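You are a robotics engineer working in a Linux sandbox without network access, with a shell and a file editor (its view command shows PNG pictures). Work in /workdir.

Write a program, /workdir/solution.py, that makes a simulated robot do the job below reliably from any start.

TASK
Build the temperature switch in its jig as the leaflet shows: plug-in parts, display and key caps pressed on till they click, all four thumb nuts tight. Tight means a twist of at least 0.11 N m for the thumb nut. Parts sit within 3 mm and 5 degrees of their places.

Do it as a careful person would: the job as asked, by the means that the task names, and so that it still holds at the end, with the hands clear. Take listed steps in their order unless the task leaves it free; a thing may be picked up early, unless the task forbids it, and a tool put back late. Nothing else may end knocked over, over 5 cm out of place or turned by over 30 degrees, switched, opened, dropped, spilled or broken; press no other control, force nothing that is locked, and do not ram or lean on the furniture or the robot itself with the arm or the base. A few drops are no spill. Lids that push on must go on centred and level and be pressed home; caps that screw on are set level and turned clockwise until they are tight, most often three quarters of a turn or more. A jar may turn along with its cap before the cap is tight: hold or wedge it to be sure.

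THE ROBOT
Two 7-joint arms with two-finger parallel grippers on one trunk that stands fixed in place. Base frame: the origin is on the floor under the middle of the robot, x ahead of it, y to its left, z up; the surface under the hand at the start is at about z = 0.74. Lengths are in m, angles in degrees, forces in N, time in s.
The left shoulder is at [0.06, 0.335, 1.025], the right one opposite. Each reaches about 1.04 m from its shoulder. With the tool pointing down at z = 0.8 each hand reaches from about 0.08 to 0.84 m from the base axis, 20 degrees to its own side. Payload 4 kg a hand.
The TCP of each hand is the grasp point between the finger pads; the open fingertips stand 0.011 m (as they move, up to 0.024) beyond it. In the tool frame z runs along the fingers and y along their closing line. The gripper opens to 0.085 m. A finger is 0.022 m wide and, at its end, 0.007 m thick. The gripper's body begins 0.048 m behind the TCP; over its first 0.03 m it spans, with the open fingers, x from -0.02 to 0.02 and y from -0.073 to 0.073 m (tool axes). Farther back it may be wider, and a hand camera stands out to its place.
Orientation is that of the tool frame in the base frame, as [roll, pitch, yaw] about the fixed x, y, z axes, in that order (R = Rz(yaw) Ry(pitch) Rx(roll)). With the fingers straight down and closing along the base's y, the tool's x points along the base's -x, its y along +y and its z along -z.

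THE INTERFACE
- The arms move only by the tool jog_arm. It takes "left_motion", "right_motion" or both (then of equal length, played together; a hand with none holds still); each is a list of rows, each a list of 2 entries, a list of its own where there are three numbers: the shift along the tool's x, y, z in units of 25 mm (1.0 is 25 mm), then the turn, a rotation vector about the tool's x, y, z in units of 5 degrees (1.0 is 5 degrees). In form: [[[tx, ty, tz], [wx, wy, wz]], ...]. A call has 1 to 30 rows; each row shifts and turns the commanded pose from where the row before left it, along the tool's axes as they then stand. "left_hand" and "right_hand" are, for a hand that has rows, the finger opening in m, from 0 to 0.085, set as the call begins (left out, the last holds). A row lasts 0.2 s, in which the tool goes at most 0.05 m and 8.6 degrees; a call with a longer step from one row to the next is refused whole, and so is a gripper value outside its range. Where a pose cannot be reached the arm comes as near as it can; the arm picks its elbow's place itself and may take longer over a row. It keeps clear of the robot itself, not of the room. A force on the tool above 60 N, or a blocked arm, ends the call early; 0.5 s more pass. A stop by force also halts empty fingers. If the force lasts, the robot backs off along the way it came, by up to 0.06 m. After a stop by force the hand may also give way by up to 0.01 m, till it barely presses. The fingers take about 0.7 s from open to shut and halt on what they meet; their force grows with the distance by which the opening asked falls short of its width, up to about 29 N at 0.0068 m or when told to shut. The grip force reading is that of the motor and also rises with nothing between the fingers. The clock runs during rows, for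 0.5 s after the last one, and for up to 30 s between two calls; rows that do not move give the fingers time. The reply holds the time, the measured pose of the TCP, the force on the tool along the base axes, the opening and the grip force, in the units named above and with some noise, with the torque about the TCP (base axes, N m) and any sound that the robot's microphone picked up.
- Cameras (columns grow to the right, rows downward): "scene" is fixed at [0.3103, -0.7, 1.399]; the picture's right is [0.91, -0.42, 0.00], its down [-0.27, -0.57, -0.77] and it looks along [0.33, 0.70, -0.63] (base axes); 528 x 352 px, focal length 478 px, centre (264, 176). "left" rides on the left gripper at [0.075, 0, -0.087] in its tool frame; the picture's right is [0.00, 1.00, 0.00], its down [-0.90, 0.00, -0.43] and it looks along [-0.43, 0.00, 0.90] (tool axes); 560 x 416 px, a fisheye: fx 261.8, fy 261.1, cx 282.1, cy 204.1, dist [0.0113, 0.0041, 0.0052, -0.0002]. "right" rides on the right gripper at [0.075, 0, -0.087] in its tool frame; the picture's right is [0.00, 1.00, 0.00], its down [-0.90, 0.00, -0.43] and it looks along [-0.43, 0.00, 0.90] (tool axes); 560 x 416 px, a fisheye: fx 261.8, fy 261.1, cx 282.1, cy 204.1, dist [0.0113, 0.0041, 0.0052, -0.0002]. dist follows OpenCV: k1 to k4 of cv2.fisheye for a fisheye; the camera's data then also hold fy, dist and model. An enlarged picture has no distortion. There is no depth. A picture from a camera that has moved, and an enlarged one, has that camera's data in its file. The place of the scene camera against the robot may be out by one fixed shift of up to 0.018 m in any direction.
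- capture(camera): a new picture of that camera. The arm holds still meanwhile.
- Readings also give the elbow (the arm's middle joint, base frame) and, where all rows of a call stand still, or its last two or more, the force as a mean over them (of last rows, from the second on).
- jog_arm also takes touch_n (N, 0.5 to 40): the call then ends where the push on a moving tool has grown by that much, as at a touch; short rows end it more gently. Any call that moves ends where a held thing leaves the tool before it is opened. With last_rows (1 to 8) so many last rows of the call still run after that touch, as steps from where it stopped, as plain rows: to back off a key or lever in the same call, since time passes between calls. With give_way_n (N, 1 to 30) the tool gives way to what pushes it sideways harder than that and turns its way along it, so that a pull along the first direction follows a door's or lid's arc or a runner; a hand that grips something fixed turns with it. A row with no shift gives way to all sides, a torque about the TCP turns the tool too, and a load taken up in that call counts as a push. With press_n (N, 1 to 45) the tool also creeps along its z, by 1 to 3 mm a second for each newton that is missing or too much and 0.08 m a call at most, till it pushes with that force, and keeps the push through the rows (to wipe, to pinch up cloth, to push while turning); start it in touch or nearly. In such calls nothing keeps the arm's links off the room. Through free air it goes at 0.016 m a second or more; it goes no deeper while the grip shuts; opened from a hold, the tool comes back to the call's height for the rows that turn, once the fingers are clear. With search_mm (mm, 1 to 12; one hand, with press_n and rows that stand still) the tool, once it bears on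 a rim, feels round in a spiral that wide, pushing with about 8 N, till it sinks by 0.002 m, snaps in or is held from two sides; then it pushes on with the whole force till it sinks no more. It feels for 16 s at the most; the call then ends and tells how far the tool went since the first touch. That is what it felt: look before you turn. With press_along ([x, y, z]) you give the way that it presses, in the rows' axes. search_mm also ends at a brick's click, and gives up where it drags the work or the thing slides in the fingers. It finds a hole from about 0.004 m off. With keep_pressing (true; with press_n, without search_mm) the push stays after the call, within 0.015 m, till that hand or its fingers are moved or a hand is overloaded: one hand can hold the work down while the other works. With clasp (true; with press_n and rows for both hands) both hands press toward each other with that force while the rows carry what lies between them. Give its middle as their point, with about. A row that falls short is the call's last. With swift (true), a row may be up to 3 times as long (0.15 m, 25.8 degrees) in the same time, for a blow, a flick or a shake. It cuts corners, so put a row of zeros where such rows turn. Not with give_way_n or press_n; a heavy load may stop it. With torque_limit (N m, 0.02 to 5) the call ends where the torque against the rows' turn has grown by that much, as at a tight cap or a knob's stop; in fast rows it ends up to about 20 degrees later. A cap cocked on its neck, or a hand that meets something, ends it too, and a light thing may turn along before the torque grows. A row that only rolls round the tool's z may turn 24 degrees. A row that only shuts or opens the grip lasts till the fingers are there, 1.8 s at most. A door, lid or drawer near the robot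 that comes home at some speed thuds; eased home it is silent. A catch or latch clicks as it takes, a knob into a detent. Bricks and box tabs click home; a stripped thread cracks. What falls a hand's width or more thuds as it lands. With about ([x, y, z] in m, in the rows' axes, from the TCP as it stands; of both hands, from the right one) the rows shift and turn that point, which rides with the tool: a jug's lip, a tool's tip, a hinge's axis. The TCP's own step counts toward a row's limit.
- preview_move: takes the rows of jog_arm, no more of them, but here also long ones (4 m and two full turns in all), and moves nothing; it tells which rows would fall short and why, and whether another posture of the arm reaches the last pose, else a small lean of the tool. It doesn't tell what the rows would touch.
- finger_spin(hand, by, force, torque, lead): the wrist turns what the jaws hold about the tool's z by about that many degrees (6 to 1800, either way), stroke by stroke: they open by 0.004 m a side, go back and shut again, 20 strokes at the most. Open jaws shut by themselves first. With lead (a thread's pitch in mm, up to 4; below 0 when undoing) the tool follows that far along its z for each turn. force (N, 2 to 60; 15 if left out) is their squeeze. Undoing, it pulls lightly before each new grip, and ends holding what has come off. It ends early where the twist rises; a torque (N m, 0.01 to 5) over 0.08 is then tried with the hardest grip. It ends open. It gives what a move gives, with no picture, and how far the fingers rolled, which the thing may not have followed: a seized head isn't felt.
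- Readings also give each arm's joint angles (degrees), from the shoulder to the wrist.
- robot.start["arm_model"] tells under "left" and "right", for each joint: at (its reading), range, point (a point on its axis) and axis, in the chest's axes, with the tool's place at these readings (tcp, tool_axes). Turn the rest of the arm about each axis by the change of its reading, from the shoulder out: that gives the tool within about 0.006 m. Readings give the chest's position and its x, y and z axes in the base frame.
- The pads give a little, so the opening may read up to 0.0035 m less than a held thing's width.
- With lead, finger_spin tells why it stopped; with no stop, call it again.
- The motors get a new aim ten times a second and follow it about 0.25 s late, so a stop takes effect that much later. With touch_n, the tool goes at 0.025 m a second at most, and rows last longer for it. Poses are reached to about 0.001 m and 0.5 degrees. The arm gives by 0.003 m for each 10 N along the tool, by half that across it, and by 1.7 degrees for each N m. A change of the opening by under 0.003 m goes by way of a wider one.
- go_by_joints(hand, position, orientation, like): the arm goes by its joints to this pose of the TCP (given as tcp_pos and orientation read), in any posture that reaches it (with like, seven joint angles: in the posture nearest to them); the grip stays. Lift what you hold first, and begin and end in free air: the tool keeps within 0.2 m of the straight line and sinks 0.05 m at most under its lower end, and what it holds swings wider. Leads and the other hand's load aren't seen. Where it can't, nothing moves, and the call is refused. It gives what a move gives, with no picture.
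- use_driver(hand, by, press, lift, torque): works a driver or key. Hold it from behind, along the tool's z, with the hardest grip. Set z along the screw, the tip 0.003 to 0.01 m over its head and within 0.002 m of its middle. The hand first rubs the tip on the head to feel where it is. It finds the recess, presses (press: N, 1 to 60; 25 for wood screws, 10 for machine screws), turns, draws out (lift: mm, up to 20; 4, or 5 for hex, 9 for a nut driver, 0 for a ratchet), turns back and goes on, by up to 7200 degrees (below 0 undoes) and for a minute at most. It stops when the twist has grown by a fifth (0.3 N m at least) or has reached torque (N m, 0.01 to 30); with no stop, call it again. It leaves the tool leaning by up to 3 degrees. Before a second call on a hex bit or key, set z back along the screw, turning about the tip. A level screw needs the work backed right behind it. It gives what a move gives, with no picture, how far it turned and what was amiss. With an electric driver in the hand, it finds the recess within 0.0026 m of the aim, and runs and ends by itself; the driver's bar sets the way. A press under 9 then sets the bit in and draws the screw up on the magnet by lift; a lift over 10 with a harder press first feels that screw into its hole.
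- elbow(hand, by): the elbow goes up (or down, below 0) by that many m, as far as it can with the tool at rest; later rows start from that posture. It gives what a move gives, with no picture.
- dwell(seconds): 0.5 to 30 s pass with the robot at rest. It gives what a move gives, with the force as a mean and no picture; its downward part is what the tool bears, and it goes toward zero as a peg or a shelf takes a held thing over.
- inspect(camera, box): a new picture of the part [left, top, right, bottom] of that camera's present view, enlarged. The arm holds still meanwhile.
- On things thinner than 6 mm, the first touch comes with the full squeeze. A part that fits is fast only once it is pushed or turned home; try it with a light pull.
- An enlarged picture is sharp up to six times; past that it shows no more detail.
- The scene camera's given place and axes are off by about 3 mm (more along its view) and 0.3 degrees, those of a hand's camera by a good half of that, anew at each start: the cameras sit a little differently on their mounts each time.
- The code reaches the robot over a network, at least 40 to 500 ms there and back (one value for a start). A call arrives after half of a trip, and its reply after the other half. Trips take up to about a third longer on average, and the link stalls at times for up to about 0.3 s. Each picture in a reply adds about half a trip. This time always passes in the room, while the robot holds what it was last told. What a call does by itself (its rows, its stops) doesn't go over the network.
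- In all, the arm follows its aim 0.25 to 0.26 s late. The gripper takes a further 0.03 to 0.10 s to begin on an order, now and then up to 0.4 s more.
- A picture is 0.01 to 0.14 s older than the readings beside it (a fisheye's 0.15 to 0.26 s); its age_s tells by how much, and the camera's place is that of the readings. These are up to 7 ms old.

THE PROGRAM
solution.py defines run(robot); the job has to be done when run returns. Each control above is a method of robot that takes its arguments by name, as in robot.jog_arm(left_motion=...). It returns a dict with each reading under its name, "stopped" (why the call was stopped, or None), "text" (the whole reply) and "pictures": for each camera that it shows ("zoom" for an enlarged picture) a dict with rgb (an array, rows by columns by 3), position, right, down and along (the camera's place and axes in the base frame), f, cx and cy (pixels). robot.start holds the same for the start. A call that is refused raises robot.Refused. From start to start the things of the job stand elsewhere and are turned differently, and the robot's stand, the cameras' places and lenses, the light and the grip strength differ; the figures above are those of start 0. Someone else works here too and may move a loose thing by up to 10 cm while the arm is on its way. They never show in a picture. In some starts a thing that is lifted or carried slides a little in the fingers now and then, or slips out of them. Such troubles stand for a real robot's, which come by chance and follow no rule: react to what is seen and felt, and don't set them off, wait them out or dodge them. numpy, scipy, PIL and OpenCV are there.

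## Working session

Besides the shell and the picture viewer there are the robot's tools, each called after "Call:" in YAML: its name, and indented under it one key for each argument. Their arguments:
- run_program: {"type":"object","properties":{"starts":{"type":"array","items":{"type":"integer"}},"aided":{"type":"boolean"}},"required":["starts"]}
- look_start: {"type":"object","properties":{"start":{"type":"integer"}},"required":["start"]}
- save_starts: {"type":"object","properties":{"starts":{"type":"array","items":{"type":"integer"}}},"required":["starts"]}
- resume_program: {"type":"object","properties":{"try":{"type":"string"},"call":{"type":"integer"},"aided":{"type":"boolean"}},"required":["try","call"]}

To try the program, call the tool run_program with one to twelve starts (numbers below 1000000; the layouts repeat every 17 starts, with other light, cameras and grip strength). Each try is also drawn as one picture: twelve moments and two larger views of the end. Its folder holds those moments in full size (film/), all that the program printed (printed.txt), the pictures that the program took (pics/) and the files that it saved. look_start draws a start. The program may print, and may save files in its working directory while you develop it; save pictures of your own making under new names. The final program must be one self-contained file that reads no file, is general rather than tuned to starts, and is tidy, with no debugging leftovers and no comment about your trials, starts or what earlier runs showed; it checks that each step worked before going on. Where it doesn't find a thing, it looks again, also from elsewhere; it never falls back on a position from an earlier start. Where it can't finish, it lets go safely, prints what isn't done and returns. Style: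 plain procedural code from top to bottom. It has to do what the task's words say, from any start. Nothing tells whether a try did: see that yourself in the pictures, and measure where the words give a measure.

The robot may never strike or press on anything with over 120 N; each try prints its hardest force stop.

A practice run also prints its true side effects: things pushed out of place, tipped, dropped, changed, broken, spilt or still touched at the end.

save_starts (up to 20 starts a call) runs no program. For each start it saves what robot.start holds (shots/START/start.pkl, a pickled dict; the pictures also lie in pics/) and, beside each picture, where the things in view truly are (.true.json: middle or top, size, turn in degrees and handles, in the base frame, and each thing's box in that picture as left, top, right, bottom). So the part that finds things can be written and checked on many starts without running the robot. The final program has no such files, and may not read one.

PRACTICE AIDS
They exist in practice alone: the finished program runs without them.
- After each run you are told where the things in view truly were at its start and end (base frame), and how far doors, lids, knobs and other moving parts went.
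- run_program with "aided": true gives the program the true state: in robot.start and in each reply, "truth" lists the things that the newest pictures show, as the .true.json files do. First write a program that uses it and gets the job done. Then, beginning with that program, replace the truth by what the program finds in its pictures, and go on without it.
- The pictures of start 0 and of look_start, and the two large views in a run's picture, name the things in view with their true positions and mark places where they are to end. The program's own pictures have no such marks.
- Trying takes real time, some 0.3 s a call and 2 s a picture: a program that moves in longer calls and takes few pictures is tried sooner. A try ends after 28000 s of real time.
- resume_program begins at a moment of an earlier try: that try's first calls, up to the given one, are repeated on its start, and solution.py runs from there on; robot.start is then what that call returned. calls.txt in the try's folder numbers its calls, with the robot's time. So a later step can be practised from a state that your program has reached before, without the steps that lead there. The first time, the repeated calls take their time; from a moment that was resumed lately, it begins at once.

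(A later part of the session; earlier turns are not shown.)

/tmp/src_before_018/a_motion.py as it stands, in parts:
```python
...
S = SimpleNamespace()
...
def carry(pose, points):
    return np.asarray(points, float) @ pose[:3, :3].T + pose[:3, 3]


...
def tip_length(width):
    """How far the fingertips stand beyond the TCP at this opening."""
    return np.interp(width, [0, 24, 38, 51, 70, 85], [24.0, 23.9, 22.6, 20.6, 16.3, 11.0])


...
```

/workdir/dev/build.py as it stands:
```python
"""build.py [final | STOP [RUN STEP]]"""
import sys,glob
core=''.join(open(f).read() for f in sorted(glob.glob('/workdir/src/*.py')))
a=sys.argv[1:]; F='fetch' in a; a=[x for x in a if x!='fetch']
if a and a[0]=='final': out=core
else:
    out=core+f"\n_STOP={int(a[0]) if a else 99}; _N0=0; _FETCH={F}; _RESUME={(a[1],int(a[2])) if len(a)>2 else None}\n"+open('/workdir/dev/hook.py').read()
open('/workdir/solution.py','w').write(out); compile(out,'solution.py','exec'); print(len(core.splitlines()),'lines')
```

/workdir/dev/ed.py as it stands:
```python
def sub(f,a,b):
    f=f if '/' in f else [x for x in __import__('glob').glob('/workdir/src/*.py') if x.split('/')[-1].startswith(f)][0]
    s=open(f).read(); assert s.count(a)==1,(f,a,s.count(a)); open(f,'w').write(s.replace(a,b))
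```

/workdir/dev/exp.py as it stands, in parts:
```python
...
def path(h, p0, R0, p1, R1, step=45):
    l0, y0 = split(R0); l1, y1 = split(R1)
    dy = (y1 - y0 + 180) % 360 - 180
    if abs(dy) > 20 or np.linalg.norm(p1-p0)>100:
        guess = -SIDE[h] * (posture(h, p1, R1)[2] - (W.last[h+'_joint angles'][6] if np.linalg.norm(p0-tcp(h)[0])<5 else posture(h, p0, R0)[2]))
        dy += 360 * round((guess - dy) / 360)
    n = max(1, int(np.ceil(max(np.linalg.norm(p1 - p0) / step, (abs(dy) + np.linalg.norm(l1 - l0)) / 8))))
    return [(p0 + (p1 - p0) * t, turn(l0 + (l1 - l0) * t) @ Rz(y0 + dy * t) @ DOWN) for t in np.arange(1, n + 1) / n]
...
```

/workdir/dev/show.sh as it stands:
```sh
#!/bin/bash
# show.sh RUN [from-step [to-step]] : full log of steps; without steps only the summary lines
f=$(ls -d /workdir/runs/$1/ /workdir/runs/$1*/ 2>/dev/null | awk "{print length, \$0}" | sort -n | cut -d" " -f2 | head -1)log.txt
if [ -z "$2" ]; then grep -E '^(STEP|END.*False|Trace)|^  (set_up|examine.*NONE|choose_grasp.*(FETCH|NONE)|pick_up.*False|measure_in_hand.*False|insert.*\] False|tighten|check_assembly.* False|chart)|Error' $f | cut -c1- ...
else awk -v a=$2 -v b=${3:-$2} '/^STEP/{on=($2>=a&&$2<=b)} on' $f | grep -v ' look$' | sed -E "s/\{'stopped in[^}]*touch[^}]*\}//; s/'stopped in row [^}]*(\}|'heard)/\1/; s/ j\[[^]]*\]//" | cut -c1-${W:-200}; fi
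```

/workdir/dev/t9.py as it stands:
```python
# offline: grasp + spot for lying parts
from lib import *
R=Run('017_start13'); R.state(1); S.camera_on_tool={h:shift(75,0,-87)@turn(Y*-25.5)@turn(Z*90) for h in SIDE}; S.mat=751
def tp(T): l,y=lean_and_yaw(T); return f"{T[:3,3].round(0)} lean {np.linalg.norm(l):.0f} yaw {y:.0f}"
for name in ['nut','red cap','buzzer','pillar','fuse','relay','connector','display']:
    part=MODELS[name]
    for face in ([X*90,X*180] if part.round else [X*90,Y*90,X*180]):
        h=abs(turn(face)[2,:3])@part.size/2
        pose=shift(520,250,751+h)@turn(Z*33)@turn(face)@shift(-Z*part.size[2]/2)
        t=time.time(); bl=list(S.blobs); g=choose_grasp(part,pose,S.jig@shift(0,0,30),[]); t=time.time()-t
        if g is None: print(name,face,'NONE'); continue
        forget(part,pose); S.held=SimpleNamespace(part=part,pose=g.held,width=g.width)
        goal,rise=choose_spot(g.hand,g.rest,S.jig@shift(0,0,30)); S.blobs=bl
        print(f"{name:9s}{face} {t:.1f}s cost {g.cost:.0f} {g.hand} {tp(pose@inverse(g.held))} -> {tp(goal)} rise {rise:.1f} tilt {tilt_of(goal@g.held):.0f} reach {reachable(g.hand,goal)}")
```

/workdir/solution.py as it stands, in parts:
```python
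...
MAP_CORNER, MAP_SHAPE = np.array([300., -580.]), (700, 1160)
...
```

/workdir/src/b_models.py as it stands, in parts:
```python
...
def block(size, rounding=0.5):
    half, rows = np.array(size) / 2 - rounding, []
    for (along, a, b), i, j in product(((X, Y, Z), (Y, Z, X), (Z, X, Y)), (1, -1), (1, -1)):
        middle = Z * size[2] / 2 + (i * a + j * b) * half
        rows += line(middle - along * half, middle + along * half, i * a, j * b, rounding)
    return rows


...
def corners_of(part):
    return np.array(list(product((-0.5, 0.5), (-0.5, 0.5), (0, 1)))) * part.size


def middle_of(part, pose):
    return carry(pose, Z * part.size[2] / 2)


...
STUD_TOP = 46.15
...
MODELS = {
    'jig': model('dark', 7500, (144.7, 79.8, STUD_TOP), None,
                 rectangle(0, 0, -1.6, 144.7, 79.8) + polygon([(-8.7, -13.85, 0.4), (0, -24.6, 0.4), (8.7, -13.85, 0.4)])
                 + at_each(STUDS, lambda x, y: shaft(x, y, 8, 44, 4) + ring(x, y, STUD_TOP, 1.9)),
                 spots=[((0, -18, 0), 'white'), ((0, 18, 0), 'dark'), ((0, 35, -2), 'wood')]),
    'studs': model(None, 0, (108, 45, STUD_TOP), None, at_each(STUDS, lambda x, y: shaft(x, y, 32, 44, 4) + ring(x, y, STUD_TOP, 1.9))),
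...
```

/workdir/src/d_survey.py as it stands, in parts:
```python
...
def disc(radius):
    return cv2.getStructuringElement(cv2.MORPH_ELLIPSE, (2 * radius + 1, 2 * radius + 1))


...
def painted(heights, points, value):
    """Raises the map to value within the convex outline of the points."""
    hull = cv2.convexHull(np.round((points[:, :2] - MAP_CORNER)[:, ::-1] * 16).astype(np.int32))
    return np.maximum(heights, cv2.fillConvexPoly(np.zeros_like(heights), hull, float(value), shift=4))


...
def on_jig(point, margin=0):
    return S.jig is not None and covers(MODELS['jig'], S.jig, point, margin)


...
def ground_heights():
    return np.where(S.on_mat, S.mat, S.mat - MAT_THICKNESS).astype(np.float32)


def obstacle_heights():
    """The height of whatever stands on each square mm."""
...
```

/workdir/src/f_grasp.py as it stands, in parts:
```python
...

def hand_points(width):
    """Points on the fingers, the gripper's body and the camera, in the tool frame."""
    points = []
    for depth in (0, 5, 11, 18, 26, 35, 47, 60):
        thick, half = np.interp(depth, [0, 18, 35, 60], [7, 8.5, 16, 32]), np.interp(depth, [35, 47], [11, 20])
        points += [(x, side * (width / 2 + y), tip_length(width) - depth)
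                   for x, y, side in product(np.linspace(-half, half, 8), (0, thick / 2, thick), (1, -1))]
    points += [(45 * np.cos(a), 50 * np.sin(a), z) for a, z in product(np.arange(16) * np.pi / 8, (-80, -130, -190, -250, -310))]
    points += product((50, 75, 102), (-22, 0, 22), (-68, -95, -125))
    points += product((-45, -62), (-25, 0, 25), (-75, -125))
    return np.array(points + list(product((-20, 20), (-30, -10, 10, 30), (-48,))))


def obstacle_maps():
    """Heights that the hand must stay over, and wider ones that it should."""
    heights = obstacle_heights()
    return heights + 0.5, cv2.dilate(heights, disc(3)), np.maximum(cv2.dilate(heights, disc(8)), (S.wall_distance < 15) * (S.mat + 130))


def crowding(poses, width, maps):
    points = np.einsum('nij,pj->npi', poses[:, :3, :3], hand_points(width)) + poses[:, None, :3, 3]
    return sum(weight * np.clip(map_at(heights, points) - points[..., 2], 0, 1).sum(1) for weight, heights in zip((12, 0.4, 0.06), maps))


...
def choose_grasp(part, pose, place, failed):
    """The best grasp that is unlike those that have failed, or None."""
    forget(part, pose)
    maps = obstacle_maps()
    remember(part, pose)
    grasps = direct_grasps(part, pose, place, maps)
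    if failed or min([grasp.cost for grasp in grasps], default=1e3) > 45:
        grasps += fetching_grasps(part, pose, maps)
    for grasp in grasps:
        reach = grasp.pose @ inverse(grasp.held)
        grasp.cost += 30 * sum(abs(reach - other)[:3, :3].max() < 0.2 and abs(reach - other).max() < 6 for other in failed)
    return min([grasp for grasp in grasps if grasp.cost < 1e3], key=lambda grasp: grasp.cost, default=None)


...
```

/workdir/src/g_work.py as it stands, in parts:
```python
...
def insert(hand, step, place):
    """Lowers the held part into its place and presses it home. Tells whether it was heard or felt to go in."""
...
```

```bash
cd /workdir; python3 - <<'E'
import sys; sys.path.insert(0,'dev')
from ed import sub
s=open('src/f_grasp.py').read()
i=s.index('def hand_points'); j=s.index('def crowding')
s=s[:i]+'''def hand_points(width):
    """Points on the fingers, the gripper's body, the wrist and the camera, in the tool frame."""
    points = []
    for depth in (0, 5, 11, 18, 26, 35, 47, 60, 72, 84, 96):
        thick, half = np.interp(depth, [0, 18, 35, 60], [7, 8.5, 16, 32]), np.interp(depth, [35, 47], [11, 20])
        points += [(x, side * (width / 2 + y), tip_length(width) - depth)
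                   for x, y, side in product(np.linspace(-half, half, 8), (0, thick / 2, thick), (1, -1))]
    points += [(45 * np.cos(a), 50 * np.sin(a), z) for a, z in product(np.arange(20) * np.pi / 10, range(-80, -320, -20))]
    points += product((50, 75, 102), range(-22, 23, 11), (-68, -85, -105, -125))
    points += product((-45, -62), range(-26, 27, 13), (-75, -90, -105, -125))
    return np.array(points + list(product((-20, 20), (-30, -10, 10, 30), (-48,))))


def obstacle_maps(in_detail=False):
    """Heights that the hand must stay over, and wider ones that it should. Unless in detail, the assembly is one block."""
    heights = obstacle_heights()
    if not in_detail:
        heights = painted(heights, carry(S.jig, corners_of(MODELS['cover'])), S.jig[2, 3] + STUD_TOP)
    return heights + 0.5, cv2.dilate(heights, disc(3)), np.maximum(cv2.dilate(heights, disc(8)), (S.wall_distance < 15) * (S.mat + 130))


'''+s[j:]
open('src/f_grasp.py','w').write(s)
sub('f_',"    maps = obstacle_maps()\n    remember","    maps = obstacle_maps(on_jig(middle_of(part, pose), 5))\n    remember")
E
cd dev; python3 t9.py | head -8; cd ..; python3 dev/build.py fetch
```

```text
nut      [90.  0.  0.] 0.2s cost 52 left [528. 237. 778.] lean 16 yaw 123 -> [600. 297. 776.] lean 64 yaw 90 rise 0.0 tilt 10 reach True
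nut      [180.   0.   0.] 1.1s cost 204 left [524. 246. 778.] lean 8 yaw 138 -> [600. 298. 773.] lean 62 yaw 90 rise 0.0 tilt 110 reach True
red cap  [90.  0.  0.] 0.2s cost 53 left [525. 242. 778.] lean 8 yaw 123 -> [600. 297. 774.] lean 62 yaw 90 rise 0.0 tilt 20 reach True
red cap  [180.   0.   0.] 1.2s cost 203 left [527. 244. 778.] lean 8 yaw 138 -> [600. 296. 774.] lean 62 yaw 90 rise 0.0 tilt 110 reach True
buzzer   [90.  0.  0.] 0.2s cost 54 left [523. 245. 778.] lean 8 yaw 123 -> [600. 297. 773.] lean 62 yaw 90 rise 0.0 tilt 20 reach True
buzzer   [180.   0.   0.] 1.1s cost 202 left [526. 244. 778.] lean 8 yaw 138 -> [600. 315. 774.] lean 62 yaw 90 rise 0.0 tilt 110 reach True
pillar   [90.  0.  0.] 0.2s cost 53 left [525. 242. 778.] lean 16 yaw 123 -> [600. 300. 776.] lean 64 yaw 90 rise 0.0 tilt 10 reach True
pillar   [180.   0.   0.] 1.2s cost 45 left [520. 250. 782.] lean 0 yaw 138 -> [520. -80. 782.] lean 0 yaw 105 rise 0.0 tilt 180 reach True
1326 lines
```

```bash
cd /workdir; python3 - <<'E'
import sys; sys.path.insert(0,'dev')
from ed import sub
sub('d_','''    heights = ground_heights() + 3.5 * np.clip(-S.wall_distance, 0, 80)
''','''    heights = ground_heights() + 3.5 * np.clip(-S.wall_distance, 0, 80)
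    heights[:, :UNSEEN] = heights[:, -UNSEEN:] = S.mat + 120
''')
sub('d_',"MAP_CORNER, MAP_SHAPE = np.array([300., -580.]), (700, 1160)","MAP_CORNER, MAP_SHAPE, UNSEEN = np.array([300., -580.]), (700, 1160), 55")
E
python3 dev/build.py fetch
```

```text
1327 lines
```

Call:
run_program:
  starts: [0,3,5,6]
  aided: true

```text
start 0: the program ran to its end; ended at 419 s after 217 calls; force stops 0; side effects: none; picture: runs/018_start0/film.png
truly, at the start (base frame, m): power board middle [0.58, 0.13, 0.763], turned -90.0 degrees; board pillar middle [0.523, -0.226, 0.762], turned 101.0 degrees; board pillar middle [0.531, -0.199, 0.762], turned -62.0 degrees; board pillar middle [0.537, -0.078, 0.762], turned -109.0 degrees; board pillar middle [0.576, -0.347, 0.762], turned 176.0 degrees; display board middle [0.664, 0.13, 0.765], turned -90.0 degrees; case cover middle [0.839, 0.287, 0.76], turned -89.0 degrees; plug-in relay middle [0.459, 0.11, 0.748], turned -15.0 degrees; blade fuse middle [0.7, 0.311, 0.76], turned -140.0 degrees; buzzer middle [0.656, 0.307, 0.758], turned 50.0 degrees; output connector middle [0.762, 0.012, 0.759], turned -133.0 degrees; display module middle [0.673, -0.056, 0.757], turned -148.0 degrees; key cap middle [0.763, -0.313, 0.757], turned 161.0 degrees; key cap middle [0.514, 0.13, 0.757], turned 160.0 degrees; key cap middle [0.809, -0.359, 0.746], turned -108.0 degrees; key cap middle [0.651, -0.234, 0.757], turned -139.0 degrees
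truly, at the end (base frame, m): power board middle [0.58, 0.13, 0.763], turned -90.0 degrees; board pillar middle [0.523, -0.226, 0.762], turned 101.0 degrees; board pillar middle [0.531, -0.199, 0.762], turned -62.0 degrees; board pillar middle [0.537, -0.078, 0.762], turned -109.0 degrees; board pillar middle [0.576, -0.347, 0.762], turned 176.0 degrees; display board middle [0.664, 0.13, 0.765], turned -90.0 degrees; case cover middle [0.4, -0.039, 0.76], turned 105.0 degrees; plug-in relay middle [0.561, 0.244, 0.759], turned 77.0 degrees; blade fuse middle [0.7, 0.311, 0.76], turned -140.0 degrees; buzzer middle [0.656, 0.307, 0.758], turned 50.0 degrees; output connector middle [0.659, -0.14, 0.759], turned -90.0 degrees; display module middle [0.673, -0.056, 0.757], turned -148.0 degrees; key cap middle [0.763, -0.313, 0.757], turned 161.0 degrees; key cap middle [0.514, 0.13, 0.757], turned 160.0 degrees; key cap middle [0.54, -0.14, 0.757], turned -4.0 degrees; key cap middle [0.651, -0.234, 0.757], turned -139.0 degrees
The temperature switch is built.

start 3: the program ran to its end; ended at 618 s after 320 calls; force stops 0; side effects: none; picture: runs/018_start3/film.png
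truly, at the start (base frame, m): power board middle [0.58, 0.23, 0.763], turned -90.0 degrees; board pillar middle [0.81, -0.147, 0.749], turned 106.0 degrees; board pillar middle [0.662, -0.036, 0.762], turned 129.0 degrees; board pillar middle [0.778, 0.09, 0.762], turned -118.0 degrees; board pillar middle [0.658, -0.25, 0.762], turned -135.0 degrees; display board middle [0.664, 0.23, 0.765], turned -90.0 degrees; case cover middle [0.755, 0.23, 0.771], turned -90.0 degrees; plug-in relay middle [0.827, 0.321, 0.748], turned 52.0 degrees; blade fuse middle [0.532, 0.08, 0.76], turned 142.0 degrees; buzzer middle [0.488, 0.192, 0.758], turned 140.0 degrees; output connector middle [0.675, 0.359, 0.759], turned 175.0 degrees; display module middle [0.529, -0.094, 0.757], turned 140.0 degrees; key cap middle [0.707, -0.233, 0.757], turned 56.0 degrees; key cap middle [0.761, -0.102, 0.757], turned 0.0 degrees; key cap middle [0.636, -0.016, 0.757], turned 89.0 degrees; key cap middle [0.713, 0.017, 0.757], turned 77.0 degrees
truly, at the end (base frame, m): power board middle [0.58, 0.23, 0.763], turned -90.0 degrees; board pillar middle [0.81, -0.147, 0.749], turned 106.0 degrees; board pillar middle [0.662, -0.036, 0.762], turned 129.0 degrees; board pillar middle [0.599, 0.34, 0.762], turned -118.0 degrees; board pillar middle [0.521, 0.16, 0.762], turned -72.0 degrees; display board middle [0.664, 0.23, 0.765], turned -90.0 degrees; case cover middle [0.755, 0.23, 0.771], turned -90.0 degrees; plug-in relay middle [0.657, -0.122, 0.759], turned 31.0 degrees; blade fuse middle [0.532, 0.08, 0.76], turned 142.0 degrees; buzzer middle [0.488, 0.192, 0.758], turned 140.0 degrees; output connector middle [0.559, -0.04, 0.759], turned -90.0 degrees; display module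 middle [0.529, -0.094, 0.757], turned 140.0 degrees; key cap middle [0.707, -0.233, 0.757], turned 56.0 degrees; key cap middle [0.56, -0.16, 0.757], turned 22.0 degrees; key cap middle [0.519, 0.321, 0.757], turned 86.0 degrees; thumb nut middle [0.644, 0.026, 0.756], turned -41.0 degrees
The temperature switch is built.

start 5: the program ran to its end; ended at 714 s after 347 calls; force stops 0; side effects: none; picture: runs/018_start5/film.png
truly, at the start (base frame, m): power board middle [0.58, 0.08, 0.763], turned -90.0 degrees; board pillar middle [0.712, -0.034, 0.762], turned 151.0 degrees; board pillar middle [0.507, -0.267, 0.762], turned 121.0 degrees; board pillar middle [0.559, -0.162, 0.762], turned 163.0 degrees; board pillar middle [0.795, -0.252, 0.762], turned -121.0 degrees; display board middle [0.664, 0.08, 0.765], turned -90.0 degrees; case cover middle [0.823, 0.261, 0.766], turned -82.0 degrees; plug-in relay middle [0.591, 0.273, 0.759], turned -41.0 degrees; blade fuse middle [0.653, -0.093, 0.76], turned 123.0 degrees; buzzer middle [0.76, 0.077, 0.758], turned -133.0 degrees; output connector middle [0.53, 0.063, 0.759], turned 76.0 degrees; display module middle [0.771, -0.106, 0.757], turned -95.0 degrees; key cap middle [0.551, -0.216, 0.757], turned -167.0 degrees; key cap middle [0.495, -0.139, 0.757], turned 42.0 degrees; key cap middle [0.741, -0.421, 0.757], turned 40.0 degrees; key cap middle [0.589, -0.189, 0.757], turned 6.0 degrees
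truly, at the end (base frame, m): power board middle [0.58, 0.08, 0.763], turned -90.0 degrees; board pillar middle [0.679, -0.22, 0.762], turned 144.0 degrees; board pillar middle [0.507, -0.267, 0.762], turned 121.0 degrees; board pillar middle [0.559, -0.162, 0.762], turned 163.0 degrees; board pillar middle [0.58, -0.26, 0.762], turned -79.0 degrees; display board middle [0.664, 0.08, 0.765], turned -90.0 degrees; case cover middle [0.4, -0.099, 0.76], turned -90.0 degrees; plug-in relay middle [0.591, 0.273, 0.759], turned -41.0 degrees; blade fuse middle [0.653, -0.093, 0.76], turned 123.0 degrees; buzzer middle [0.599, 0.18, 0.758], turned -147.0 degrees; output connector middle [0.53, 0.063, 0.759], turned 76.0 degrees; display module middle [0.701, -0.28, 0.757], turned -75.0 degrees; key cap middle [0.551, -0.216, 0.757], turned -167.0 degrees; key cap middle [0.495, -0.139, 0.757], turned 42.0 degrees; key cap middle [0.741, -0.421, 0.757], turned 40.0 degrees; key cap middle [0.589, -0.189, 0.757], turned 6.0 degrees
The temperature switch is built.

start 6: the program ran to its end; ended at 601 s after 261 calls; force stops 0; side effects: none; picture: runs/018_start6/film.png
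truly, at the start (base frame, m): power board middle [0.58, 0.23, 0.763], turned -90.0 degrees; board pillar middle [0.778, 0.097, 0.762], turned -117.0 degrees; board pillar middle [0.543, -0.038, 0.762], turned -138.0 degrees; board pillar middle [0.767, 0.01, 0.762], turned 145.0 degrees; board pillar middle [0.598, -0.223, 0.762], turned -24.0 degrees; display board middle [0.664, 0.23, 0.765], turned -90.0 degrees; case cover middle [0.695, 0.071, 0.771], turned 100.0 degrees; plug-in relay middle [0.81, 0.343, 0.748], turned 12.0 degrees; blade fuse middle [0.494, 0.176, 0.76], turned -157.0 degrees; buzzer middle [0.764, 0.146, 0.758], turned 155.0 degrees; output connector middle [0.793, 0.051, 0.759], turned -138.0 degrees; display module middle [0.811, -0.219, 0.752], turned 129.0 degrees; key cap middle [0.737, -0.164, 0.757], turned -163.0 degrees; key cap middle [0.779, -0.265, 0.757], turned -82.0 degrees; key cap middle [0.705, -0.21, 0.757], turned 44.0 degrees; key cap middle [0.689, -0.245, 0.757], turned 69.0 degrees
truly, at the end (base frame, m): power board middle [0.58, 0.23, 0.763], turned -90.0 degrees; board pillar middle [0.521, 0.22, 0.762], turned -156.0 degrees; board pillar middle [0.543, -0.038, 0.762], turned -138.0 degrees; board pillar middle [0.598, -0.223, 0.762], turned -24.0 degrees; display board middle [0.664, 0.23, 0.765], turned -90.0 degrees; case cover middle [0.695, 0.071, 0.771], turned 100.0 degrees; plug-in relay middle [0.52, 0.321, 0.759], turned -90.0 degrees; blade fuse middle [0.494, 0.176, 0.76], turned -157.0 degrees; buzzer middle [0.58, 0.341, 0.758], turned 144.0 degrees; output connector middle [0.66, -0.14, 0.759], turned -90.0 degrees; display module middle [0.421, 0.139, 0.746], turned 105.0 degrees; key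 cap middle [0.737, -0.164, 0.757], turned -163.0 degrees; key cap middle [0.541, -0.159, 0.757], turned -59.0 degrees; key cap middle [0.705, -0.21, 0.757], turned 44.0 degrees; key cap middle [0.689, -0.245, 0.757], turned 69.0 degrees; thumb nut middle [0.624, -0.09, 0.756], turned -151.0 degrees
The temperature switch is built.
```

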